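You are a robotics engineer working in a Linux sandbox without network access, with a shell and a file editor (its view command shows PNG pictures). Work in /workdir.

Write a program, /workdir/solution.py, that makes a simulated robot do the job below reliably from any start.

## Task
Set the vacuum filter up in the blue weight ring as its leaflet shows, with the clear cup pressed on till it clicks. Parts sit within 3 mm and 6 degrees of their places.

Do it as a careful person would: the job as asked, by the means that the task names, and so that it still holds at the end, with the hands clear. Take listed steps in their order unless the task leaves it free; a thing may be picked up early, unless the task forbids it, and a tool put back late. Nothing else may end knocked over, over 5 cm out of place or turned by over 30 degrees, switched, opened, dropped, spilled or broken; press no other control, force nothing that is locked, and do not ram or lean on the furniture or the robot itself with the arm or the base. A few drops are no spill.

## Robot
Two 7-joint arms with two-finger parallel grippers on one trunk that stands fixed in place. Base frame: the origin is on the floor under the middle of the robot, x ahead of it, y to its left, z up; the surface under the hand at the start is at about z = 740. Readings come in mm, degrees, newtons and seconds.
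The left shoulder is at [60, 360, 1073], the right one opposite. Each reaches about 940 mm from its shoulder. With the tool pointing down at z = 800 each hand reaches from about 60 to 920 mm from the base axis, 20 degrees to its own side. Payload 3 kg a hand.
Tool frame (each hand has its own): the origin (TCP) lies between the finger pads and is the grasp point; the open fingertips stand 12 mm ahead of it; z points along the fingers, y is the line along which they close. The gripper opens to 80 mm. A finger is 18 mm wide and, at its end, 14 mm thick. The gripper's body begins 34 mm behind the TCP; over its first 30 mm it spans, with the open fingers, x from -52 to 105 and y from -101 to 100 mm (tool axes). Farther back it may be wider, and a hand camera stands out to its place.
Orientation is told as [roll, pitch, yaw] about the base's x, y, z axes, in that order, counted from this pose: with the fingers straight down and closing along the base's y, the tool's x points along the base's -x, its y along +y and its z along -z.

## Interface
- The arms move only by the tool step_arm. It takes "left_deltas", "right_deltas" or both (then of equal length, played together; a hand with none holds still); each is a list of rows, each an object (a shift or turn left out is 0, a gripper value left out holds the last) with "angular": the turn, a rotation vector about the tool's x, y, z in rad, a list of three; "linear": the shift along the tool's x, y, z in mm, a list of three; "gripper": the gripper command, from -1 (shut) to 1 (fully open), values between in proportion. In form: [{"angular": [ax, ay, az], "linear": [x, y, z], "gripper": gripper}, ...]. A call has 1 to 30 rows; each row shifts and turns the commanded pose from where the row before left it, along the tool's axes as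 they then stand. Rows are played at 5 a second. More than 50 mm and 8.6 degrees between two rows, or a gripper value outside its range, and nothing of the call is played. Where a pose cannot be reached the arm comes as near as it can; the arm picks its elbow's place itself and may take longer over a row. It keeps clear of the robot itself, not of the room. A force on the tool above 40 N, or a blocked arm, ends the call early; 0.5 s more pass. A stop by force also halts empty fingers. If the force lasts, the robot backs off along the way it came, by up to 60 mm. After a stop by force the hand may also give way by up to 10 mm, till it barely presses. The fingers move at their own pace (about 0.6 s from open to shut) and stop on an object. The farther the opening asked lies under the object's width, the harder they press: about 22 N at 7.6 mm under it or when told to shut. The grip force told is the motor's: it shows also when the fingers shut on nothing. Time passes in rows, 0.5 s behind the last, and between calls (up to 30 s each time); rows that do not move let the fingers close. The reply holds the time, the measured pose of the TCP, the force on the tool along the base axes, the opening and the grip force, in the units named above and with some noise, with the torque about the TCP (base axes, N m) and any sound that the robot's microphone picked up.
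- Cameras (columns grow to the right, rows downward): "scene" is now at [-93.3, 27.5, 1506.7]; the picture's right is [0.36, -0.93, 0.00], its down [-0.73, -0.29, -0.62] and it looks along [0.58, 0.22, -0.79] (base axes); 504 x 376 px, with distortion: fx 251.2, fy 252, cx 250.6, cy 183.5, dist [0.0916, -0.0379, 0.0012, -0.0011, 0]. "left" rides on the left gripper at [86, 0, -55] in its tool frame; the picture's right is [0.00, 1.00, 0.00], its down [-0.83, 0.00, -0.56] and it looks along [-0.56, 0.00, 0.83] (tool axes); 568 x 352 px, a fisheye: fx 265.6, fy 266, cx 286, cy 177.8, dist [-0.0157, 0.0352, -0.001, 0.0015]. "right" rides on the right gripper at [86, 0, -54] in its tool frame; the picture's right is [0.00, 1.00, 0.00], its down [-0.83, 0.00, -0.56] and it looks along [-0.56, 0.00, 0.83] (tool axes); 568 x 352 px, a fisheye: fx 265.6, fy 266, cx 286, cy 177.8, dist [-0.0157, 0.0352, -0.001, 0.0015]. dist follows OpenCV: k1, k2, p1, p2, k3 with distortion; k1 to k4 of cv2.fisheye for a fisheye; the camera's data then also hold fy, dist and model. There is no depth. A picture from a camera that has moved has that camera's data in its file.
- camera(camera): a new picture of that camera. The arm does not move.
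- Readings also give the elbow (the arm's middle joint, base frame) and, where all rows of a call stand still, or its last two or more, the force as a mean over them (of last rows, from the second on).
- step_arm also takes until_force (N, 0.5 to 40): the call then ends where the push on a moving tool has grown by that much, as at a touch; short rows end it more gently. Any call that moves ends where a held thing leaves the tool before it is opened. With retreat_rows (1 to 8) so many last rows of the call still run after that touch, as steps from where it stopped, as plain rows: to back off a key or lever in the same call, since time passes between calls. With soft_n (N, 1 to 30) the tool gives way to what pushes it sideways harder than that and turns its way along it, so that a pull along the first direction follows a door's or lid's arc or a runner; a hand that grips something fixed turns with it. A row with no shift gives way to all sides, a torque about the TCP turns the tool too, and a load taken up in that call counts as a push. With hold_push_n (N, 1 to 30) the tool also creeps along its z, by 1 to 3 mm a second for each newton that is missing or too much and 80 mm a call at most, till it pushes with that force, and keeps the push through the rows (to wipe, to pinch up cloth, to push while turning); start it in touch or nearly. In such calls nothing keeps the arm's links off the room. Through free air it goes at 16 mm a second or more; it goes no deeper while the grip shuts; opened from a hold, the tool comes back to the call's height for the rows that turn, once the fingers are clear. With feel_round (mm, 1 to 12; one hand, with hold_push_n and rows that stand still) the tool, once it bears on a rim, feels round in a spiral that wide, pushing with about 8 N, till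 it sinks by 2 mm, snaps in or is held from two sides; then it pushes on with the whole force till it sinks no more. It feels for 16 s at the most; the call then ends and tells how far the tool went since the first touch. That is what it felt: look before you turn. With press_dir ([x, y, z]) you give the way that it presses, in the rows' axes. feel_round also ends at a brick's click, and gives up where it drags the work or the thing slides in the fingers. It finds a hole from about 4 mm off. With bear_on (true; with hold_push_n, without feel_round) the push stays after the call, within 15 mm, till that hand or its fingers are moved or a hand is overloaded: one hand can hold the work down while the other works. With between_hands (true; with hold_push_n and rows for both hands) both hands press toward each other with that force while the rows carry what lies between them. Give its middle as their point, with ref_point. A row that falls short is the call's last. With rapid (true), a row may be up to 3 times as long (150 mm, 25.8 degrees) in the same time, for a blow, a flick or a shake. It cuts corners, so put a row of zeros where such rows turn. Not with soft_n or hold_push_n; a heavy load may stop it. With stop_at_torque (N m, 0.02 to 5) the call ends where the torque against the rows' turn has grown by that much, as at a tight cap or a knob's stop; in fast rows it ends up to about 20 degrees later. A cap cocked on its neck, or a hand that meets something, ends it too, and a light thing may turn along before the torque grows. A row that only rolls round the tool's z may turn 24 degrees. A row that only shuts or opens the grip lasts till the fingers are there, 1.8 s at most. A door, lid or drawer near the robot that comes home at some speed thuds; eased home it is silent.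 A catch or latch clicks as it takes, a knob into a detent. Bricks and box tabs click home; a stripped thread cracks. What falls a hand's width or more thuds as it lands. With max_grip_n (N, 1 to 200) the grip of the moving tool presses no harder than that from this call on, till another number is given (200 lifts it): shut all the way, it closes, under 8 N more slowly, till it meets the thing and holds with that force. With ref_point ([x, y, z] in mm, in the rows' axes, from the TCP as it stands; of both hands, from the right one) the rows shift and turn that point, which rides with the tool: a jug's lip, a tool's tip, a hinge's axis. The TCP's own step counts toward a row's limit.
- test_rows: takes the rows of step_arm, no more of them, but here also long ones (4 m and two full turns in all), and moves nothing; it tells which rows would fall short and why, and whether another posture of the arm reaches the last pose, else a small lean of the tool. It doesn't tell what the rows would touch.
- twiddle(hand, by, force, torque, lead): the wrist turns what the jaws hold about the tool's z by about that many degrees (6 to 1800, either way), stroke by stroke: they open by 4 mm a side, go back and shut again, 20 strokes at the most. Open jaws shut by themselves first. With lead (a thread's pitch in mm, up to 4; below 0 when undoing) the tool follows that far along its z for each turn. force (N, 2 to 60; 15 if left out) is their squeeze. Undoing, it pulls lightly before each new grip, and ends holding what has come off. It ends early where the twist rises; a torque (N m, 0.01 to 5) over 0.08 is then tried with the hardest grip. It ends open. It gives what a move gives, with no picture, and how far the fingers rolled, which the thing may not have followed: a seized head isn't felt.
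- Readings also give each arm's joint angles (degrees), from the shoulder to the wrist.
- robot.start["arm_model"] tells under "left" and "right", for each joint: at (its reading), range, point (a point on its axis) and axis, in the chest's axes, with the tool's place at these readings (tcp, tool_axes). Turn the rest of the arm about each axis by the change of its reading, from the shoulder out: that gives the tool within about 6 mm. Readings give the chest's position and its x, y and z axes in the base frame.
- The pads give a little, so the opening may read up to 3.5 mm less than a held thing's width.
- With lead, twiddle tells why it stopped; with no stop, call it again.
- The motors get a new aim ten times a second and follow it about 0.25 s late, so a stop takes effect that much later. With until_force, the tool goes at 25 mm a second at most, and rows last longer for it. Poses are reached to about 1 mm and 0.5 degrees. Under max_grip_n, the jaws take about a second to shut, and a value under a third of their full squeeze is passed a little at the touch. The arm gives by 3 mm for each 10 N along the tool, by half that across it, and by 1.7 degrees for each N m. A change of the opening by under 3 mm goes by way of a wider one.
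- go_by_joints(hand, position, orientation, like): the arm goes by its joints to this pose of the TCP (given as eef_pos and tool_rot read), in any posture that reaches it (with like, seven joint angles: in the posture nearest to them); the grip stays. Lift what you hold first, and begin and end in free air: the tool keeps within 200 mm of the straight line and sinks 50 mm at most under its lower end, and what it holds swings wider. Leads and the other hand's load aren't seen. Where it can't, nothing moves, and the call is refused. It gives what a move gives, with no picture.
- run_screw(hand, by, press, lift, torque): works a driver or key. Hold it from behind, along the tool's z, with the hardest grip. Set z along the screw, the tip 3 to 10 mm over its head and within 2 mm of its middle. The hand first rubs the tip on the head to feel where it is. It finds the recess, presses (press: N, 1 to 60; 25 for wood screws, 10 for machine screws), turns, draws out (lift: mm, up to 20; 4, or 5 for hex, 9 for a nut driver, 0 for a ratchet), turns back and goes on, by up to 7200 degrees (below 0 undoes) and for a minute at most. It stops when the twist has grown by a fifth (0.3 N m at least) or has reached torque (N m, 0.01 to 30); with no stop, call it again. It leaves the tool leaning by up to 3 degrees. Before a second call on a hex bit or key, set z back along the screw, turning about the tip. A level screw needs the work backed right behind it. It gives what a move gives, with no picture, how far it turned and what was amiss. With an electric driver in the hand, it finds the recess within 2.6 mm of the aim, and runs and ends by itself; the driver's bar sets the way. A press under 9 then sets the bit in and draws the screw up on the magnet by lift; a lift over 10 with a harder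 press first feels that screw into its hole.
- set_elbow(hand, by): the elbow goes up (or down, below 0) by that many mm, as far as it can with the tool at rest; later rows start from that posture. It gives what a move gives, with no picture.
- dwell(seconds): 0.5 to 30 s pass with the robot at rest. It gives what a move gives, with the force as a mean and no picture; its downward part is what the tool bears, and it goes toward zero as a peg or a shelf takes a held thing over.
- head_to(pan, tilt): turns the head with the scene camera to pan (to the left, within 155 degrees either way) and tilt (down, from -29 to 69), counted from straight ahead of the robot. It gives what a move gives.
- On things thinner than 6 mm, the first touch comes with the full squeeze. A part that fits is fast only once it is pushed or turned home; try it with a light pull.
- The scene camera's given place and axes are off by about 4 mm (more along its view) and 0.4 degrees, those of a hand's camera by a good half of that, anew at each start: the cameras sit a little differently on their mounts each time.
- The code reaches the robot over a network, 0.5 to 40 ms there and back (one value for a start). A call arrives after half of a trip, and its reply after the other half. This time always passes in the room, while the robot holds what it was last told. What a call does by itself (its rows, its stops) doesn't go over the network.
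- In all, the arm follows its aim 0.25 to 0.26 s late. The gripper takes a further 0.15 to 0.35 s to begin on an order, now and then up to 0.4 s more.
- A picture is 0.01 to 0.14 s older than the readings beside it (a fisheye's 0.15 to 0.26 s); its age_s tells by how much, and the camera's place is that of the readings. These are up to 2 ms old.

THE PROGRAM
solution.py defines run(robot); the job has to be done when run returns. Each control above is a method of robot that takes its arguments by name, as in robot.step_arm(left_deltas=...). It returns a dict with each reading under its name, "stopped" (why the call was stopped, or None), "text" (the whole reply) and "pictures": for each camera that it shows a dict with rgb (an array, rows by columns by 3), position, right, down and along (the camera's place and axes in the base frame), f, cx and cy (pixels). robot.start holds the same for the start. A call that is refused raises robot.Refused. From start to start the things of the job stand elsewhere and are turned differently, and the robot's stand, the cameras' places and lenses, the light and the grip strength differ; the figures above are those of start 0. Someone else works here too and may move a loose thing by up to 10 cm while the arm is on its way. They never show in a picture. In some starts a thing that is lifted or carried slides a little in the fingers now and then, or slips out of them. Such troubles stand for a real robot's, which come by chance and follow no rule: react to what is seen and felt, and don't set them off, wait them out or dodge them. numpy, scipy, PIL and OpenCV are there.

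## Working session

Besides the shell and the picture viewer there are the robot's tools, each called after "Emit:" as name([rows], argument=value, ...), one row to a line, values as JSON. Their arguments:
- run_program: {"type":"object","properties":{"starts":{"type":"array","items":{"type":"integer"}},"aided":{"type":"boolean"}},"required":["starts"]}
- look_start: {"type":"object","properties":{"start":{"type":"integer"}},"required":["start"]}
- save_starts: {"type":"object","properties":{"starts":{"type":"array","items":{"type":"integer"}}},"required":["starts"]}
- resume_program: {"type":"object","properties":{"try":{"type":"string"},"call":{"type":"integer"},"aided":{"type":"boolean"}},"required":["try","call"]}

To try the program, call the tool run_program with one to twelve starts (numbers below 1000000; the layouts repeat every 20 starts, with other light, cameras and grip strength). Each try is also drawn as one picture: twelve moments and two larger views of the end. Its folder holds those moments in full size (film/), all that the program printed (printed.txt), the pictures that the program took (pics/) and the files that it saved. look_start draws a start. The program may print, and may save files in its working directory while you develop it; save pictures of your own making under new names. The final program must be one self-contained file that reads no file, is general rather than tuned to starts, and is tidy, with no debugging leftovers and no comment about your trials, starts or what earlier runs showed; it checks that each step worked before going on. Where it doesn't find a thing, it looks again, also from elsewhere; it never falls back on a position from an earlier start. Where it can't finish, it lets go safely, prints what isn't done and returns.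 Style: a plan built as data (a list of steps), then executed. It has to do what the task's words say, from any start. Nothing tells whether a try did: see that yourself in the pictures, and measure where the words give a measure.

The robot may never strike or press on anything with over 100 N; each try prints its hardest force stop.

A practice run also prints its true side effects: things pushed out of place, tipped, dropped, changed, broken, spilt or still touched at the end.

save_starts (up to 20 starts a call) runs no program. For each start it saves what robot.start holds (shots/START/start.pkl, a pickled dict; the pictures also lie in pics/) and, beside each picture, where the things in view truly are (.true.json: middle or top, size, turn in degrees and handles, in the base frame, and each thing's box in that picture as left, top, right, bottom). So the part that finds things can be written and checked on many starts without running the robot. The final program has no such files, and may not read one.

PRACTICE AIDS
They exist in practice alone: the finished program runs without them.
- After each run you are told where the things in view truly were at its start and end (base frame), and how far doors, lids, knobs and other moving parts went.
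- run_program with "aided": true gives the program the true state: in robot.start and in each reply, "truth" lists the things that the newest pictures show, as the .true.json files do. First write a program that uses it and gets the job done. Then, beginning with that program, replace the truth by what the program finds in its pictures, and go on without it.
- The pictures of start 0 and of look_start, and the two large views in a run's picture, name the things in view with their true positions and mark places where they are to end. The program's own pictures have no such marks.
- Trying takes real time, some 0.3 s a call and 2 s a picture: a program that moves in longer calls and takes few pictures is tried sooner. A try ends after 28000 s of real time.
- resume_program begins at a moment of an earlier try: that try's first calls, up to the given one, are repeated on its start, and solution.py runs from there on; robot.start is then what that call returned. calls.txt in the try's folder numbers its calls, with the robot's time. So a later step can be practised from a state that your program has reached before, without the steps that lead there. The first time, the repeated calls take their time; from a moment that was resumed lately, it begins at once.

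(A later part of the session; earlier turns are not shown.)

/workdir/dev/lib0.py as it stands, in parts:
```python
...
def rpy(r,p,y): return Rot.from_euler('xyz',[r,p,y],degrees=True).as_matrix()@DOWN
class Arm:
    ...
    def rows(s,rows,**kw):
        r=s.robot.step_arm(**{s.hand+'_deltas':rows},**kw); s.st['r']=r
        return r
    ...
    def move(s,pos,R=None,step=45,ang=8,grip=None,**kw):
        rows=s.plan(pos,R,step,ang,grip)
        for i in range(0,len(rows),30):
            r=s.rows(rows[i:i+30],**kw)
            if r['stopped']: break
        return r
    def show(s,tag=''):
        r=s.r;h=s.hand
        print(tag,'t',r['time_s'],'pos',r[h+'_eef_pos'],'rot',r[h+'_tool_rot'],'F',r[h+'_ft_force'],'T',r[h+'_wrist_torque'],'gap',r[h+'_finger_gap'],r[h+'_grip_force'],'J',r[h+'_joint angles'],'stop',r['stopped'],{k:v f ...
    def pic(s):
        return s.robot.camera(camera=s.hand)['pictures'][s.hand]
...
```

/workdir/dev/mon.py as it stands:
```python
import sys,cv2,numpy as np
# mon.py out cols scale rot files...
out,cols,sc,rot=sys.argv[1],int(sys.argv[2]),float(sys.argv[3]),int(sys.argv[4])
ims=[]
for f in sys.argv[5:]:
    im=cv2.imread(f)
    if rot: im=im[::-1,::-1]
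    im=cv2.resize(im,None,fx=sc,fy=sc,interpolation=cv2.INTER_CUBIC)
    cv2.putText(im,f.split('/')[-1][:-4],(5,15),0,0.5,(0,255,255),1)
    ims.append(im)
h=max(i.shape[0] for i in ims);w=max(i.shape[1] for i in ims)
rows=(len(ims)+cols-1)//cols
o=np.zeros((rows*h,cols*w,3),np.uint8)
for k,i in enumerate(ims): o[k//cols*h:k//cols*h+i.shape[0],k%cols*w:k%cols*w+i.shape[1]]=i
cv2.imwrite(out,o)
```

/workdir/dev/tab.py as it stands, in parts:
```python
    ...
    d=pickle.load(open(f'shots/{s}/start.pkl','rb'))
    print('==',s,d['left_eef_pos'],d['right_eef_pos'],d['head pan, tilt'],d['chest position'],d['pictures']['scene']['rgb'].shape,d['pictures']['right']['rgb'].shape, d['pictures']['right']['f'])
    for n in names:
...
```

View /workdir/out/a.png

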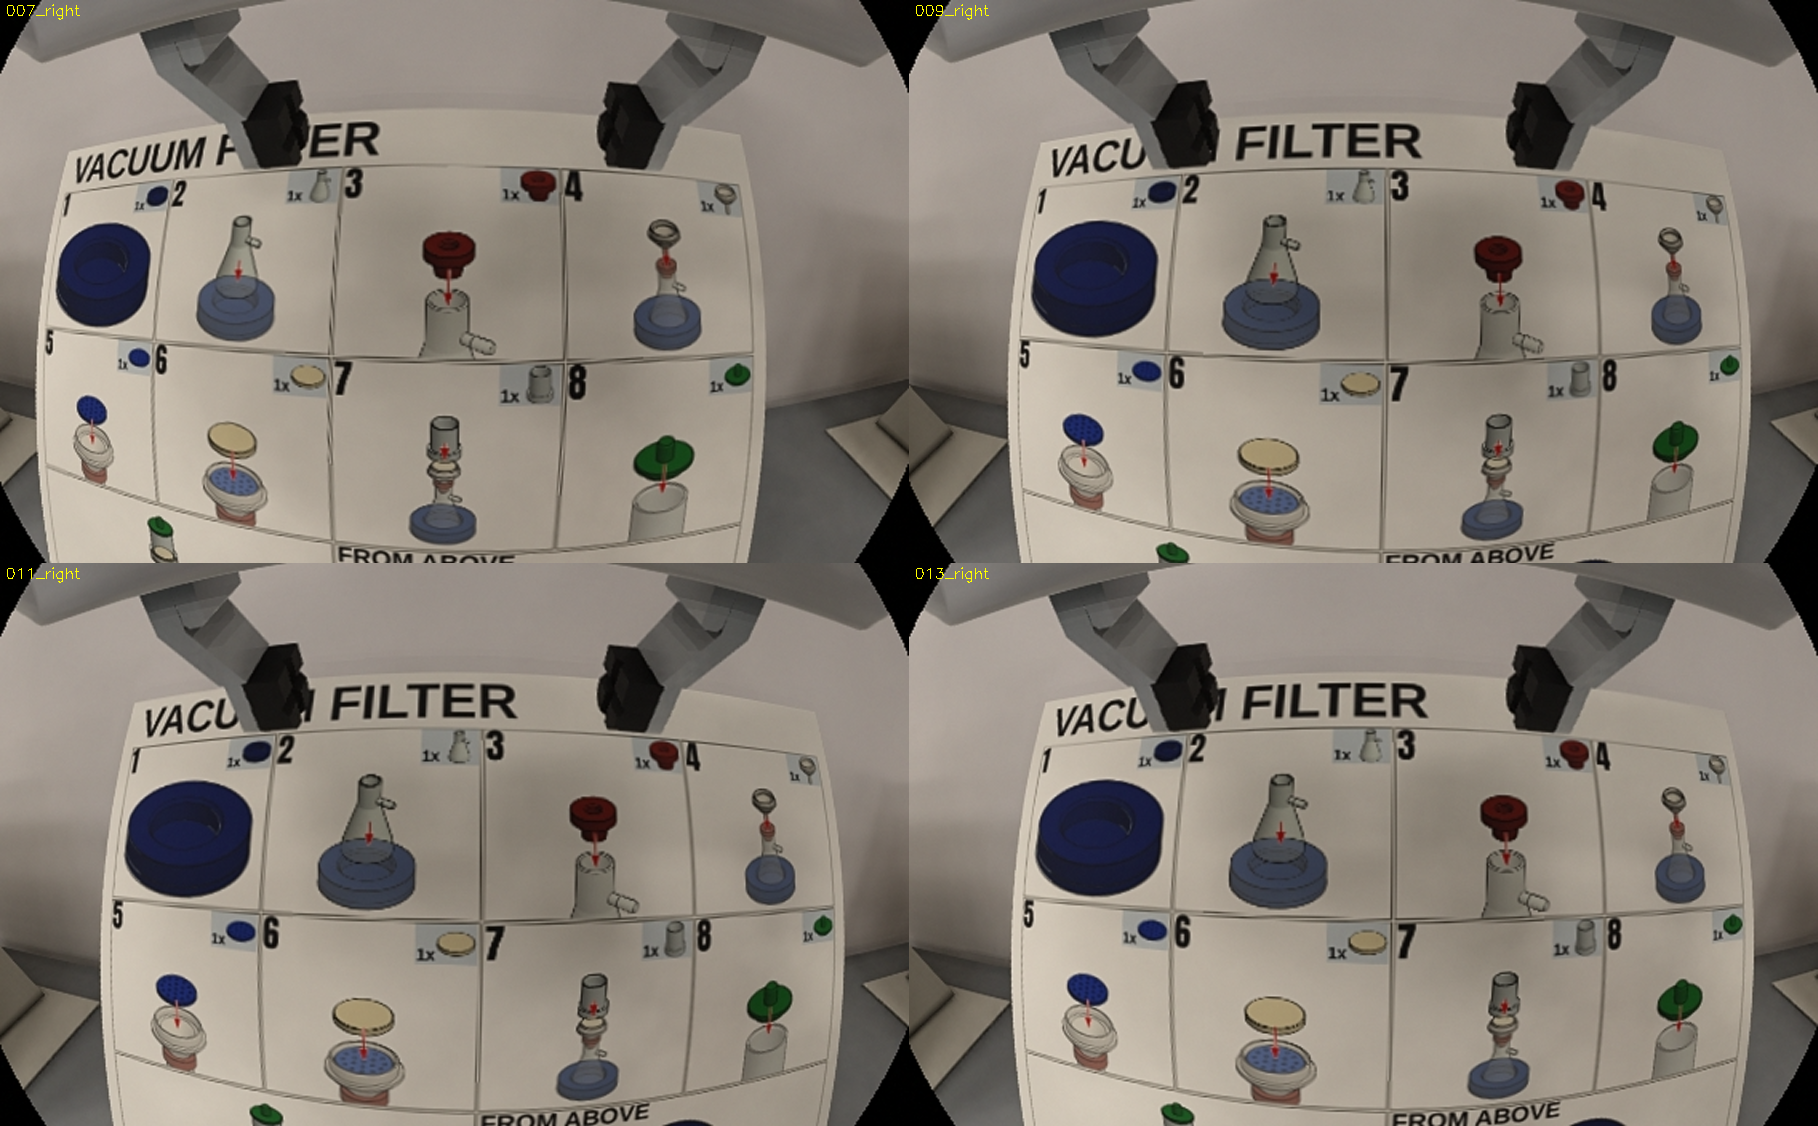

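View /workdir/out/b.png

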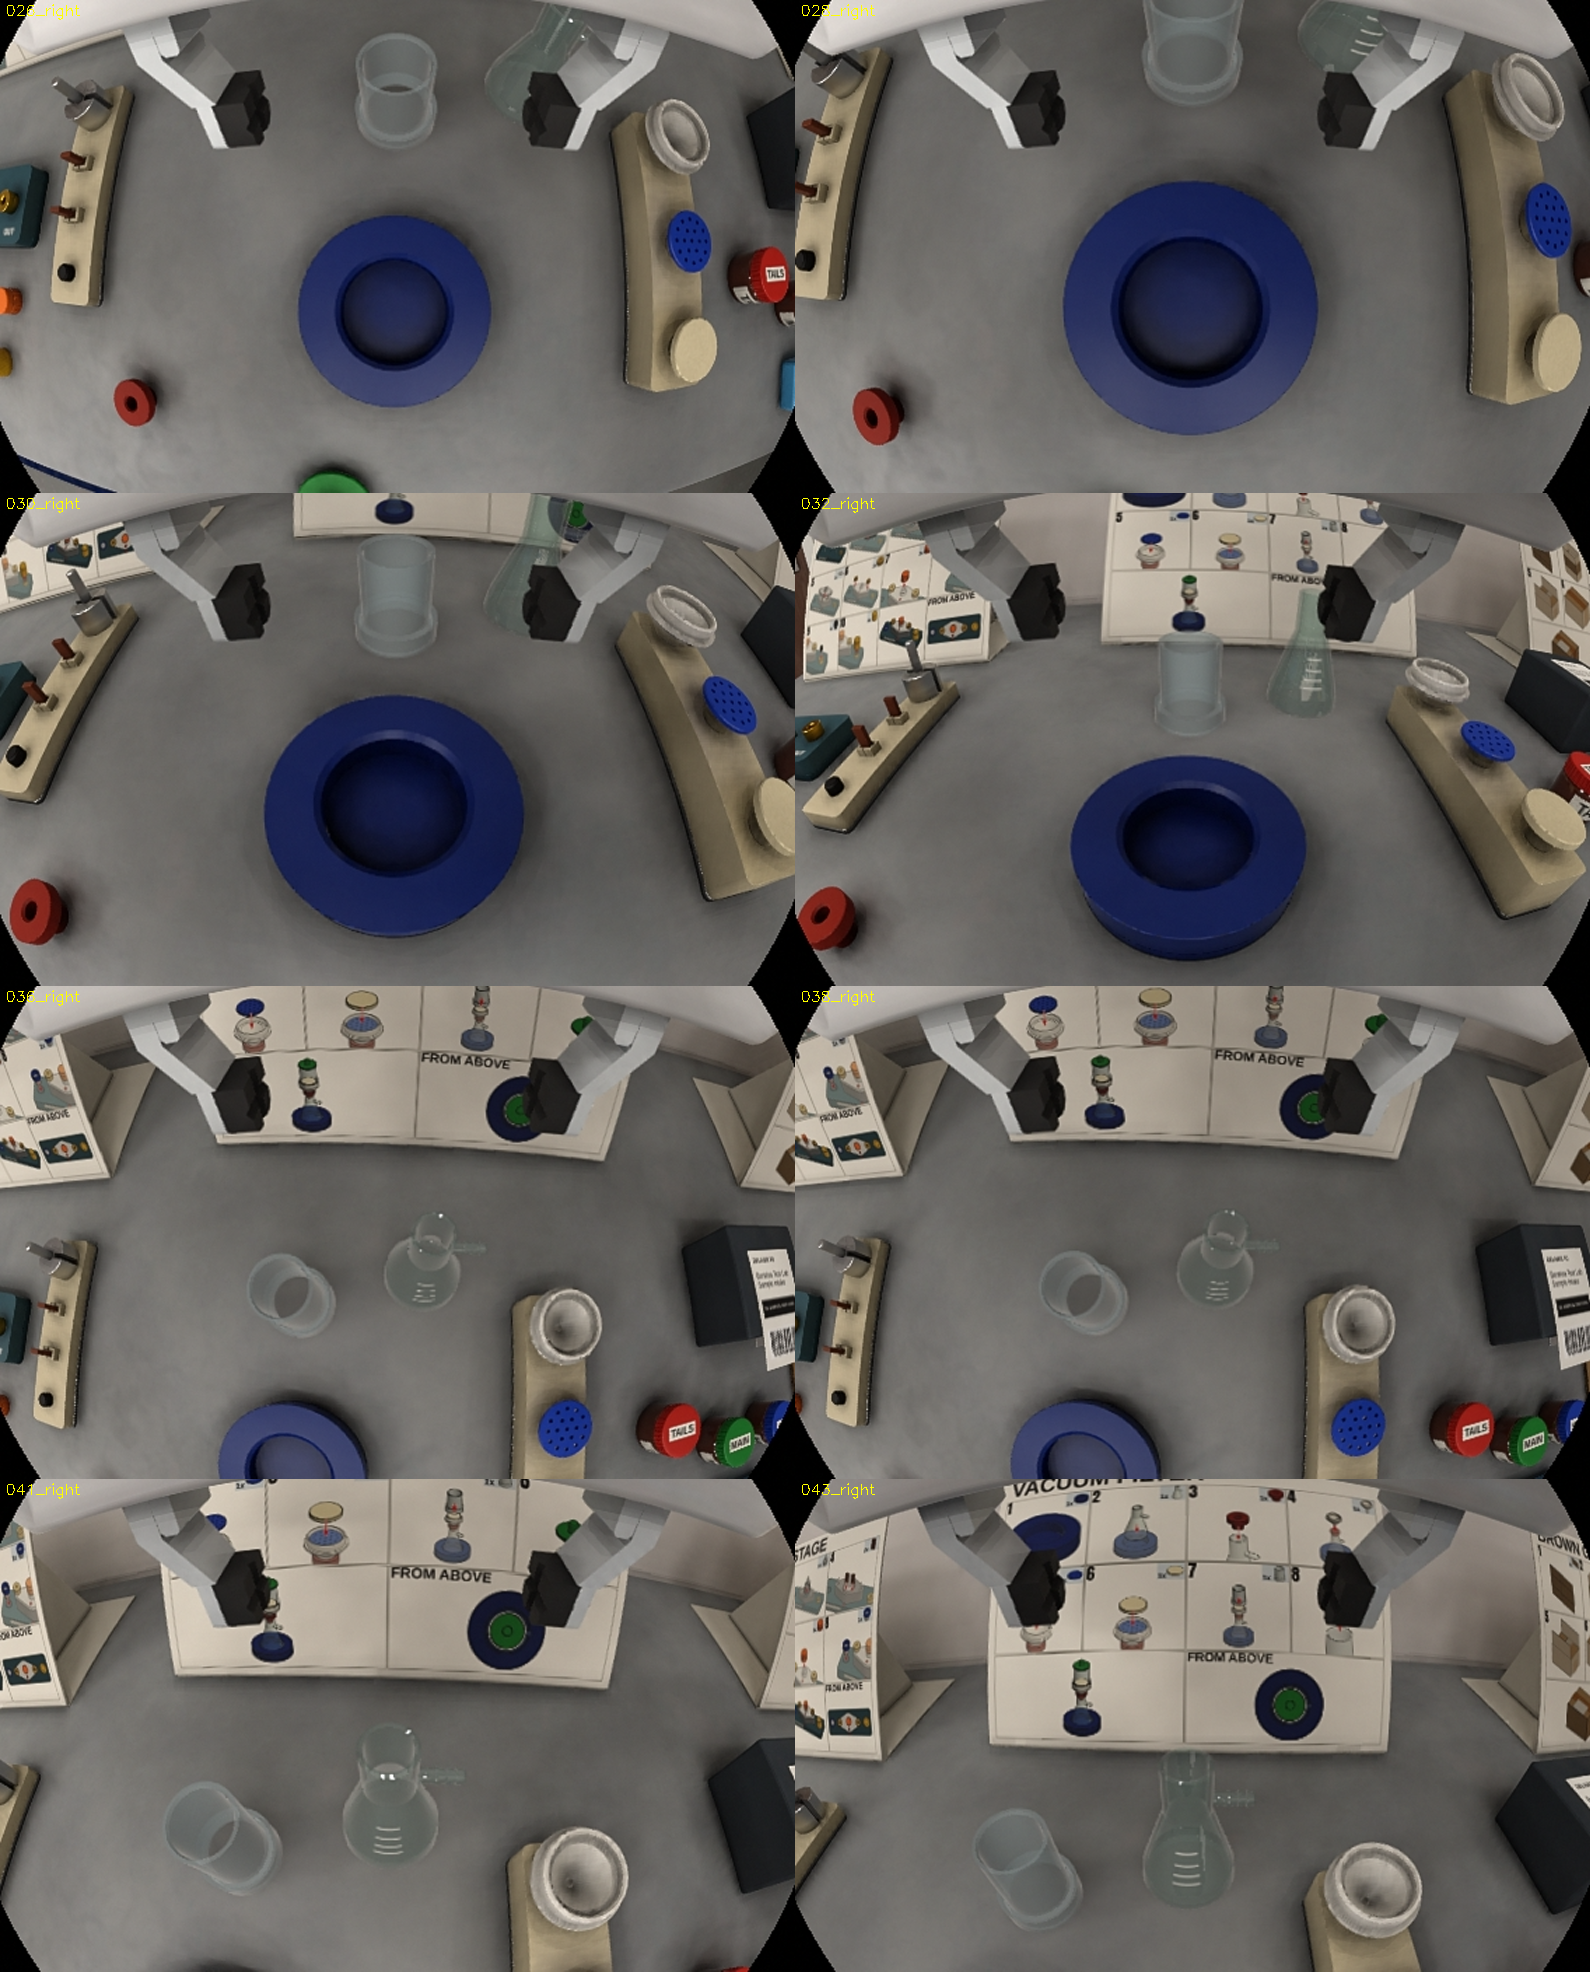

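View /workdir/out/c.png

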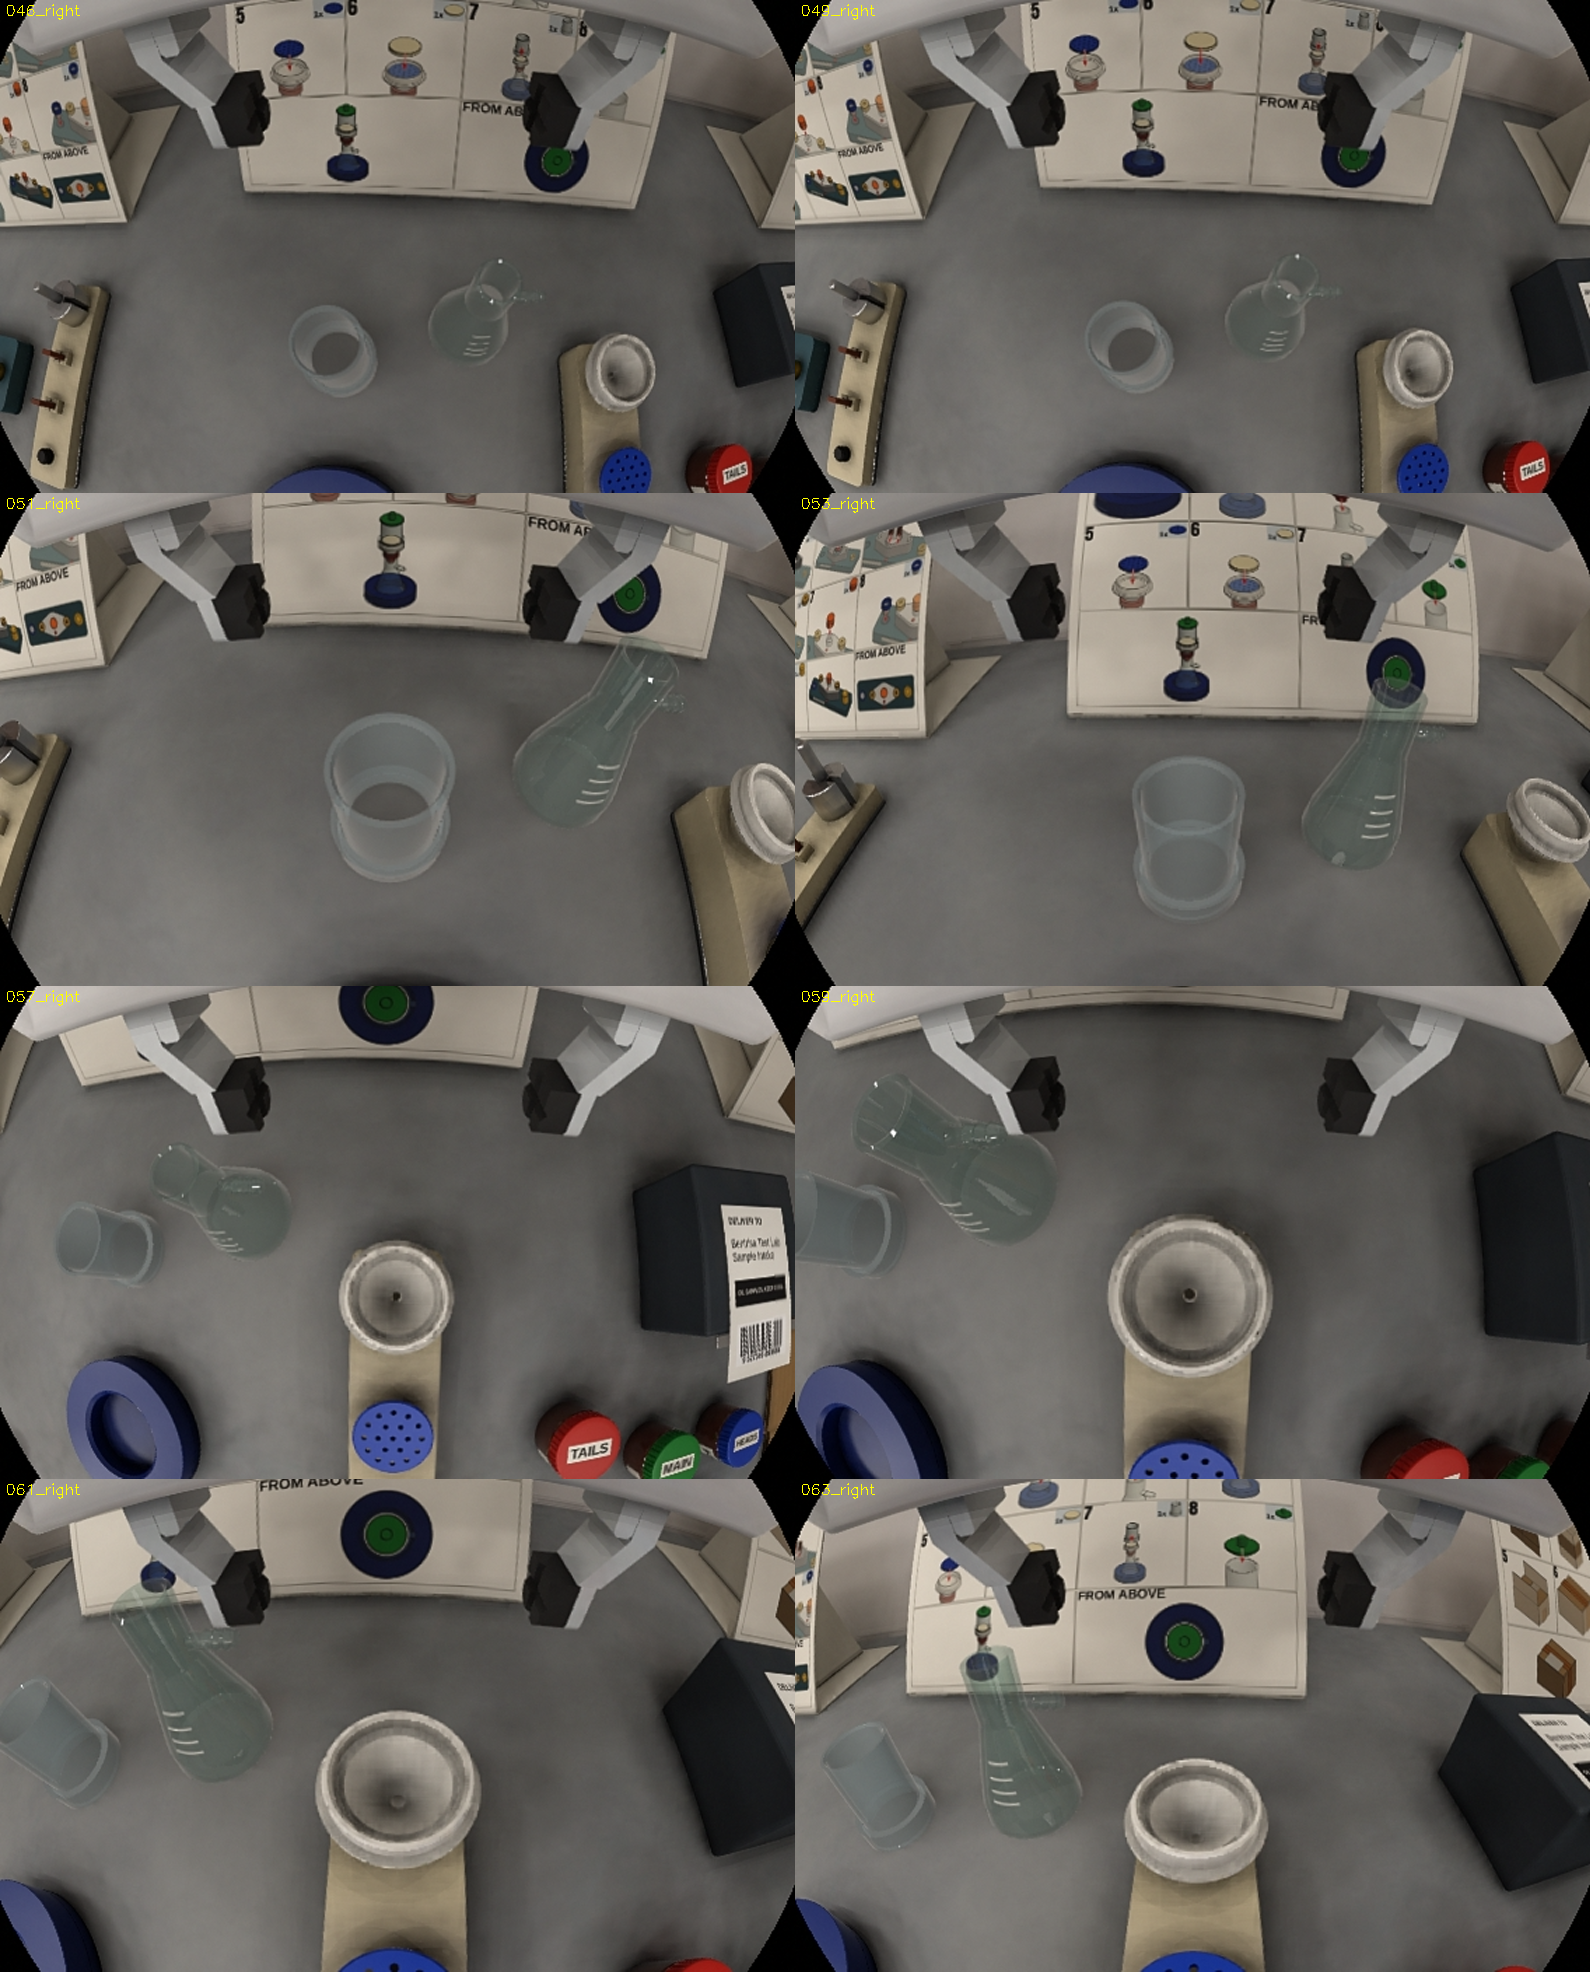

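```bash
cd /workdir; F=($(ls runs/004_start0/pics/*right.png | tail -n +2)); python3 dev/mon.py out/d.png 3 1.1 1 ${F[26]} ${F[27]} ${F[28]} ${F[30]} ${F[31]} ${F[32]} ${F[34]} ${F[35]} ${F[36]} $(ls runs/004_start0/pics/*left.png | tail -3)
```

```text
(no output)
```

View /workdir/out/d.png

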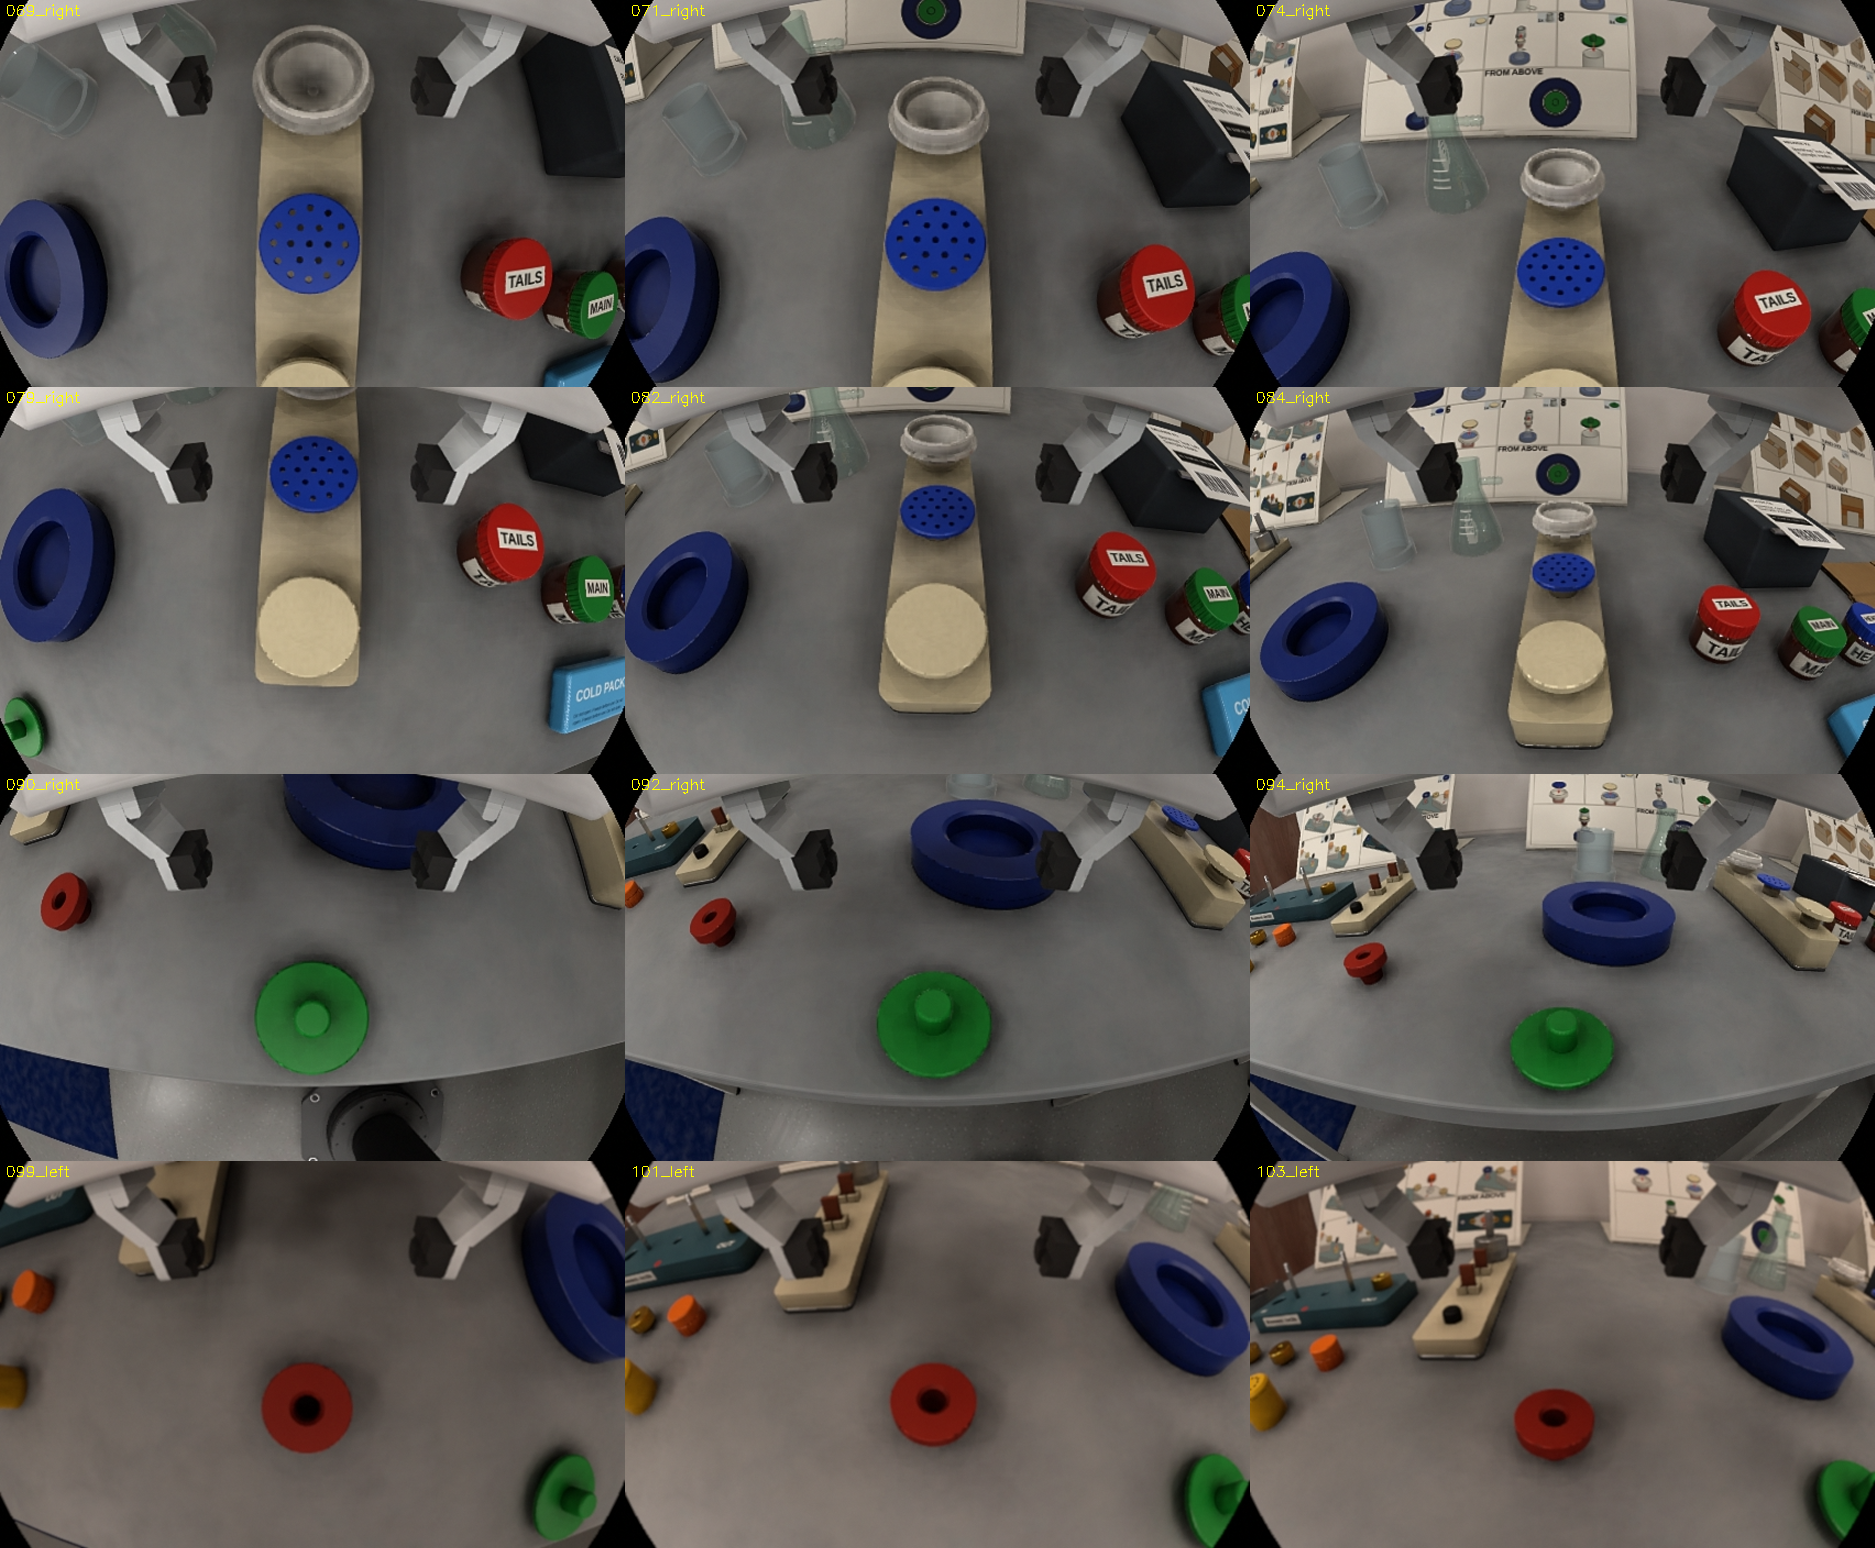

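```bash
cd /workdir; cat > dev/cam.py <<'E'
import json,cv2,glob,numpy as np
from scipy.spatial.transform import Rotation as Rot
from scipy.optimize import least_squares
from scipy import ndimage as ndi
def load(f):
    d=json.load(open(f[:-4]+'.json')); d['rgb']=cv2.imread(f)[:,:,::-1].copy(); d['file']=f; return d
class Cam:
    def __init__(s,p,delta=np.zeros(6)):
        s.p=p; s.rgb=p['rgb']; s.img=p['rgb'].astype(np.float32); s.set(delta)
    def set(s,delta):
        p=s.p
        R=np.array([p['right'],p['down'],p['along']]).T
        s.C=np.array(p['position'])+R@delta[:3]
        s.R=R@Rot.from_rotvec(np.radians(delta[3:6])).as_matrix()
    def proj(s,P):
        p=s.p; q=(np.asarray(P,float)-s.C)@s.R
        k=p['dist']
        r=np.hypot(q[...,0],q[...,1])+1e-9
        th=np.arctan2(r,q[...,2]); t2=th*th
        d=th*(1+t2*(k[0]+t2*(k[1]+t2*(k[2]+t2*k[3]))))/r
        return np.stack([p['f']*d*q[...,0]+p['cx'],p['fy']*d*q[...,1]+p['cy']],-1)
    def sample(s,uv,img=None):
        img=s.img if img is None else img
        sh=uv.shape[:-1]; uv=uv.astype(np.float32).reshape(sh[0],-1,2)
        return cv2.remap(img,uv[...,0],uv[...,1],cv2.INTER_CUBIC).reshape(*sh,-1)
def circ(c,r,n=90):
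    a=np.linspace(0,2*np.pi,n,endpoint=False)
    return np.stack([c[0]+r*np.cos(a),c[1]+r*np.sin(a),np.full(n,c[2])],-1)
def edges(cam,c,r,w=4,n=90):
    uv=cam.proj(circ(c,r,n)); t=np.roll(uv,-1,0)-np.roll(uv,1,0); t/=np.linalg.norm(t,axis=1)[:,None]
    nn=np.stack([t[:,1],-t[:,0]],-1)
    o=np.arange(-w,w+.01,.25)
    S=cam.sample(uv[:,None]+o[None,:,None]*nn[:,None])
    ch=S-S.mean(-1,keepdims=True)*0.7
    g=np.linalg.norm(ndi.gaussian_filter1d(ch,2,axis=1,order=1),axis=-1)
    i=g.argmax(1); ok=(uv[:,0]>8)&(uv[:,0]<560)&(uv[:,1]>6)&(uv[:,1]<346)&(i>0)&(i<len(o)-1)
    return uv+o[i][:,None]*nn,nn,ok,g.max(1)
E
cat > dev/c1.py <<'E'
import sys; sys.path.insert(0,'dev')
from cam import *
F=sorted(glob.glob('runs/004_start0/pics/*right.png'))[1:]
cams=[Cam(load(f)) for f in F]
objs={'ring':[508,156,766,60],'sieve':[547,-50,794,22],'disc':[472,-48,796,22],'lid':[366,199,750,27]}
use={'ring':[9,10,11,12],'sieve':[13,14,21,25,26,27,28,29,30,31],'disc':[29,30,31,32,25],'lid':[33,34,35,36]}
names=list(objs)
x=np.concatenate([np.zeros(6)]+[objs[n] for n in names])
for it,w in enumerate([8,5,3,2,2]):
    obs=[]
    for k,n in enumerate(names):
        o=x[6+4*k:10+4*k]
        for i in use[n]:
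            cams[i].set(x[:6]); e,nn,ok,g=edges(cams[i],o[:3],o[3],w)
            P=circ(o[:3],o[3]); far=((P-o[:3])@(cams[i].C-o[:3]))/o[3]/np.linalg.norm(cams[i].C-o[:3])<(o[3]/np.linalg.norm(cams[i].C-o[:3]))
            obs.append((k,i,e,nn,ok&far))
    def res(x,split=False):
        out=[]
        for k,i,e,nn,ok in obs:
            o=x[6+4*k:10+4*k]; cams[i].set(x[:6])
            out.append(((cams[i].proj(circ(o[:3],o[3]))-e)*nn).sum(1)[ok])
        if split: return out
        return np.concatenate(out+[x[:3]/3,x[3:6]/.3,[(x[8]-766)*10]])
    x=least_squares(res,x,loss='soft_l1',f_scale=.3).x
    print(np.round(x[:6],2),np.round(x[6:].reshape(-1,4),2).tolist())
for (k,i,*_),r in zip(obs,res(x,True)): print(names[k],i,len(r),np.round(np.median(r),2),np.round(np.median(abs(r)),2))
np.save('out/d0.npy',x[:6])
E
python3 dev/c1.py; python3 - <<'E'
import pickle,numpy as np
D=np.diag([-1.,1,-1])
for s in range(0,20,2):
    d=pickle.load(open(f'/workdir/shots/{s}/start.pkl','rb'))
    for h in ['left','right']:
        p=d['pictures'][h]
        print(s,h,np.round(D@(p['position']-d[h+'_eef_pos']),1),p['along'],p['right'],p['f'],p['cx'],p['cy'],p['dist'])
E
```

```text
[ 2.51 -0.12 -0.04 -0.28  0.03 -0.18] [[507.87, 157.21, 765.1, 58.75], [547.75, -49.39, 791.45, 21.48], [472.53, -47.52, 794.61, 21.66], [367.06, 199.75, 748.08, 26.57]]
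[16.31 -0.26 -0.33 -0.32  0.06 -0.21] [[507.89, 171.07, 765.06, 58.84], [547.74, -35.57, 791.47, 21.57], [472.86, -33.72, 794.51, 21.49], [367.0, 213.6, 748.04, 26.66]]
[16.24 -0.21 -0.31 -0.32  0.07 -0.22] [[507.97, 171.06, 765.06, 58.85], [547.8, -35.59, 791.48, 21.56], [472.94, -33.83, 794.56, 21.43], [367.06, 213.58, 747.98, 26.67]]
[19.36 -0.29 -0.26 -0.32  0.07 -0.23] [[507.88, 174.15, 765.04, 58.82], [547.74, -32.49, 791.45, 21.55], [472.86, -30.74, 794.55, 21.39], [366.97, 216.68, 747.89, 26.66]]
[20.76 -0.27 -0.29 -0.32  0.07 -0.23] [[507.92, 175.57, 765.0, 58.85], [547.79, -31.07, 791.44, 21.56], [472.9, -29.33, 794.55, 21.4], [367.0, 218.11, 747.95, 26.66]]
ring 9 90 0.25 0.26
ring 10 90 -0.26 0.26
ring 11 74 0.02 0.02
ring 12 59 0.03 0.28
sieve 13 50 -0.26 0.26
sieve 14 50 -0.5 0.5
sieve 21 40 0.02 0.24
sieve 25 90 0.12 1.28
sieve 26 90 -0.03 0.47
sieve 27 57 -0.52 0.99
sieve 28 52 -0.0 0.25
sieve 29 54 -0.86 0.98
sieve 30 54 0.49 0.49
sieve 31 50 1.28 1.28
disc 29 90 -0.01 0.75
disc 30 90 -0.06 0.45
disc 31 56 0.01 1.26
disc 32 52 -0.02 0.48
disc 25 40 1.02 1.26
lid 33 90 0.0 0.25
lid 34 90 -0.01 0.26
lid 35 59 -1.03 1.03
lid 36 53 0.94 0.94
0 left [ 85.1   0.2 -54.7] [ 0.5609 -0.0013 -0.8279] [ 1.0e-04  1.0e+00 -1.5e-03] 265.6 286.0 177.8 [-0.0157  0.0352 -0.001   0.0015]
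0 right [ 86.3  -1.1 -53.3] [ 0.5613 -0.0011 -0.8277] [-3.0e-04  1.0e+00 -1.6e-03] 265.6 286.0 177.8 [-0.0157  0.0352 -0.001   0.0015]
2 left [ 85.1   0.5 -54.9] [ 5.625e-01  4.000e-04 -8.268e-01] [-2.e-04  1.e+00  3.e-04] 265.6 286.0 177.8 [-0.0157  0.0352 -0.001   0.0015]
2 right [ 87.1  -1.3 -52.9] [ 5.625e-01  6.000e-04 -8.268e-01] [-2.e-04  1.e+00  5.e-04] 265.6 286.0 177.8 [-0.0157  0.0352 -0.001   0.0015]
4 left [ 86.3   0.2 -54.9] [ 5.623e-01 -4.000e-04 -8.269e-01] [9.e-04 1.e+00 0.e+00] 265.6 286.0 177.8 [-0.0157  0.0352 -0.001   0.0015]
4 right [ 84.6   0.6 -53.8] [ 5.621e-01 -4.000e-04 -8.271e-01] [7.e-04 1.e+00 1.e-04] 265.6 286.0 177.8 [-0.0157  0.0352 -0.001   0.0015]
6 left [ 86.2  -0.1 -54.7] [ 0.5616 -0.0013 -0.8275] [ 1.6e-03  1.0e+00 -5.0e-04] 265.6 286.0 177.8 [-0.0157  0.0352 -0.001   0.0015]
6 right [ 84.8   0.4 -53.9] [ 0.5616 -0.0015 -0.8274] [ 1.7e-03  1.0e+00 -7.0e-04] 265.6 286.0 177.8 [-0.0157  0.0352 -0.001   0.0015]
8 left [ 85.1  -0.4 -54.9] [ 5.619e-01  2.000e-04 -8.272e-01] [3.e-04 1.e+00 4.e-04] 265.6 286.0 177.8 [-0.0157  0.0352 -0.001   0.0015]
8 right [ 87.3  -0.2 -53.3] [ 5.618e-01  4.000e-04 -8.273e-01] [3.e-04 1.e+00 6.e-04] 265.6 286.0 177.8 [-0.0157  0.0352 -0.001   0.0015]
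10 left [ 86.    0.4 -54.7] [ 5.630e-01 -4.000e-04 -8.264e-01] [-6.e-04  1.e+00 -9.e-04] 265.6 286.0 177.8 [-0.0157  0.0352 -0.001   0.0015]
10 right [ 84.2  -0.9 -53.4] [ 5.630e-01 -2.000e-04 -8.266e-01] [-1.1e-03  1.0e+00 -9.0e-04] 265.6 286.0 177.8 [-0.0157  0.0352 -0.001   0.0015]
12 left [ 85.    0.2 -54.6] [ 0.5621  0.0009 -0.8271] [-4.e-04  1.e+00  7.e-04] 265.6 286.0 177.8 [-0.0157  0.0352 -0.001   0.0015]
12 right [ 86.4  -0.8 -53.2] [ 0.5617  0.001  -0.8273] [-4.e-04  1.e+00  1.e-03] 265.6 286.0 177.8 [-0.0157  0.0352 -0.001   0.0015]
14 left [ 86.   -0.6 -54.7] [ 5.619e-01  3.000e-04 -8.273e-01] [0.001  1.     0.0011] 265.6 286.0 177.8 [-0.0157  0.0352 -0.001   0.0015]
14 right [ 85.8   1.4 -53.5] [ 5.623e-01  3.000e-04 -8.270e-01] [0.0011 1.     0.001 ] 265.6 286.0 177.8 [-0.0157  0.0352 -0.001   0.0015]
16 left [ 85.5   0.6 -54.8] [ 5.617e-01  3.000e-04 -8.274e-01] [-1.4e-03  1.0e+00 -5.0e-04] 265.6 286.0 177.8 [-0.0157  0.0352 -0.001   0.0015]
16 right [ 84.8  -0.9 -53.3] [ 5.616e-01  1.000e-04 -8.274e-01] [-0.0019  1.     -0.0011] 265.6 286.0 177.8 [-0.0157  0.0352 -0.001   0.0015]
18 left [ 85.3   0.4 -54.7] [ 5.634e-01  3.000e-04 -8.263e-01] [-5.e-04  1.e+00  0.e+00] 265.6 286.0 177.8 [-0.0157  0.0352 -0.001   0.0015]
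18 right [ 85.8  -0.9 -53.7] [ 5.633e-01  4.000e-04 -8.263e-01] [-7.e-04  1.e+00  1.e-04] 265.6 286.0 177.8 [-0.0157  0.0352 -0.001   0.0015]
```

```bash
cd /workdir; cat > dev/e3.py <<'E'
CAM=np.array([86,0,-54.]); AL=np.array([-0.561,0,0.828])
Z={'linear':[0,0,0]}
def look(A,target,dist,pitch,yaw=0,off=0):
    R=rpy(0,pitch,yaw)
    a=np.radians(off)
    d=AL*np.cos(a)-np.array([-0.828,0,-0.561])*np.sin(a)
    p=np.array(target)-R@(CAM+d*dist)
    A.move(p,R); A.show(str(target)); A.st['r']=A.robot.dwell(seconds=0.5); A.show('   dwell'); return A.pic()
def run(robot):
    st={'r':robot.start}
    L=Arm(robot,'left',st); R=Arm(robot,'right',st)
    L.move([400,560,1080])
    g=[500,100,950]
    R.move(g,rpy(0,0,0)); R.show('a')
    for i in range(3): R.rows([Z]); R.show('zero')
    for i in range(5): R.move(g,rpy(0,0,0)); R.show('fix')
    for i in range(4): R.rows([{'linear':[0.5,0,0]}]); R.show('x.5')
    for i in range(3): R.rows([{'linear':[0,0,5]}]); R.show('z5')
    for i in range(3): R.rows([{'linear':[0,0,5]}]*4); R.show('z20')
    for i in range(3): R.move(g,rpy(0,0,0)); R.show('fix')
    for i in range(2): R.rows([{'linear':[0,0,2]}]*10,until_force=5); R.show('z20 uf')
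    for yaw in [-90,-45,0,45,90,135]:
        look(R,[508,156,766],170,0,yaw,10)
        look(R,[508,156,766],230,10,yaw,-5)
    R.move([500,0,1000],rpy(0,0,90))
    for t in [[625,-52,785],[547,-50,785],[472,-48,785]]:
        look(R,t,135,-25,90,15)
    R.move([500,0,1000],rpy(0,0,0))
    for gp in [0.5,0,-0.5,-1]:
        R.rows([{'gripper':gp}]); R.show('grip'); R.rows([Z]*2); R.show('grip');R.pic()
    R.rows([{'gripper':1}])
E
cat dev/lib0.py dev/e3.py > solution.py
```

```text
(no output)
```

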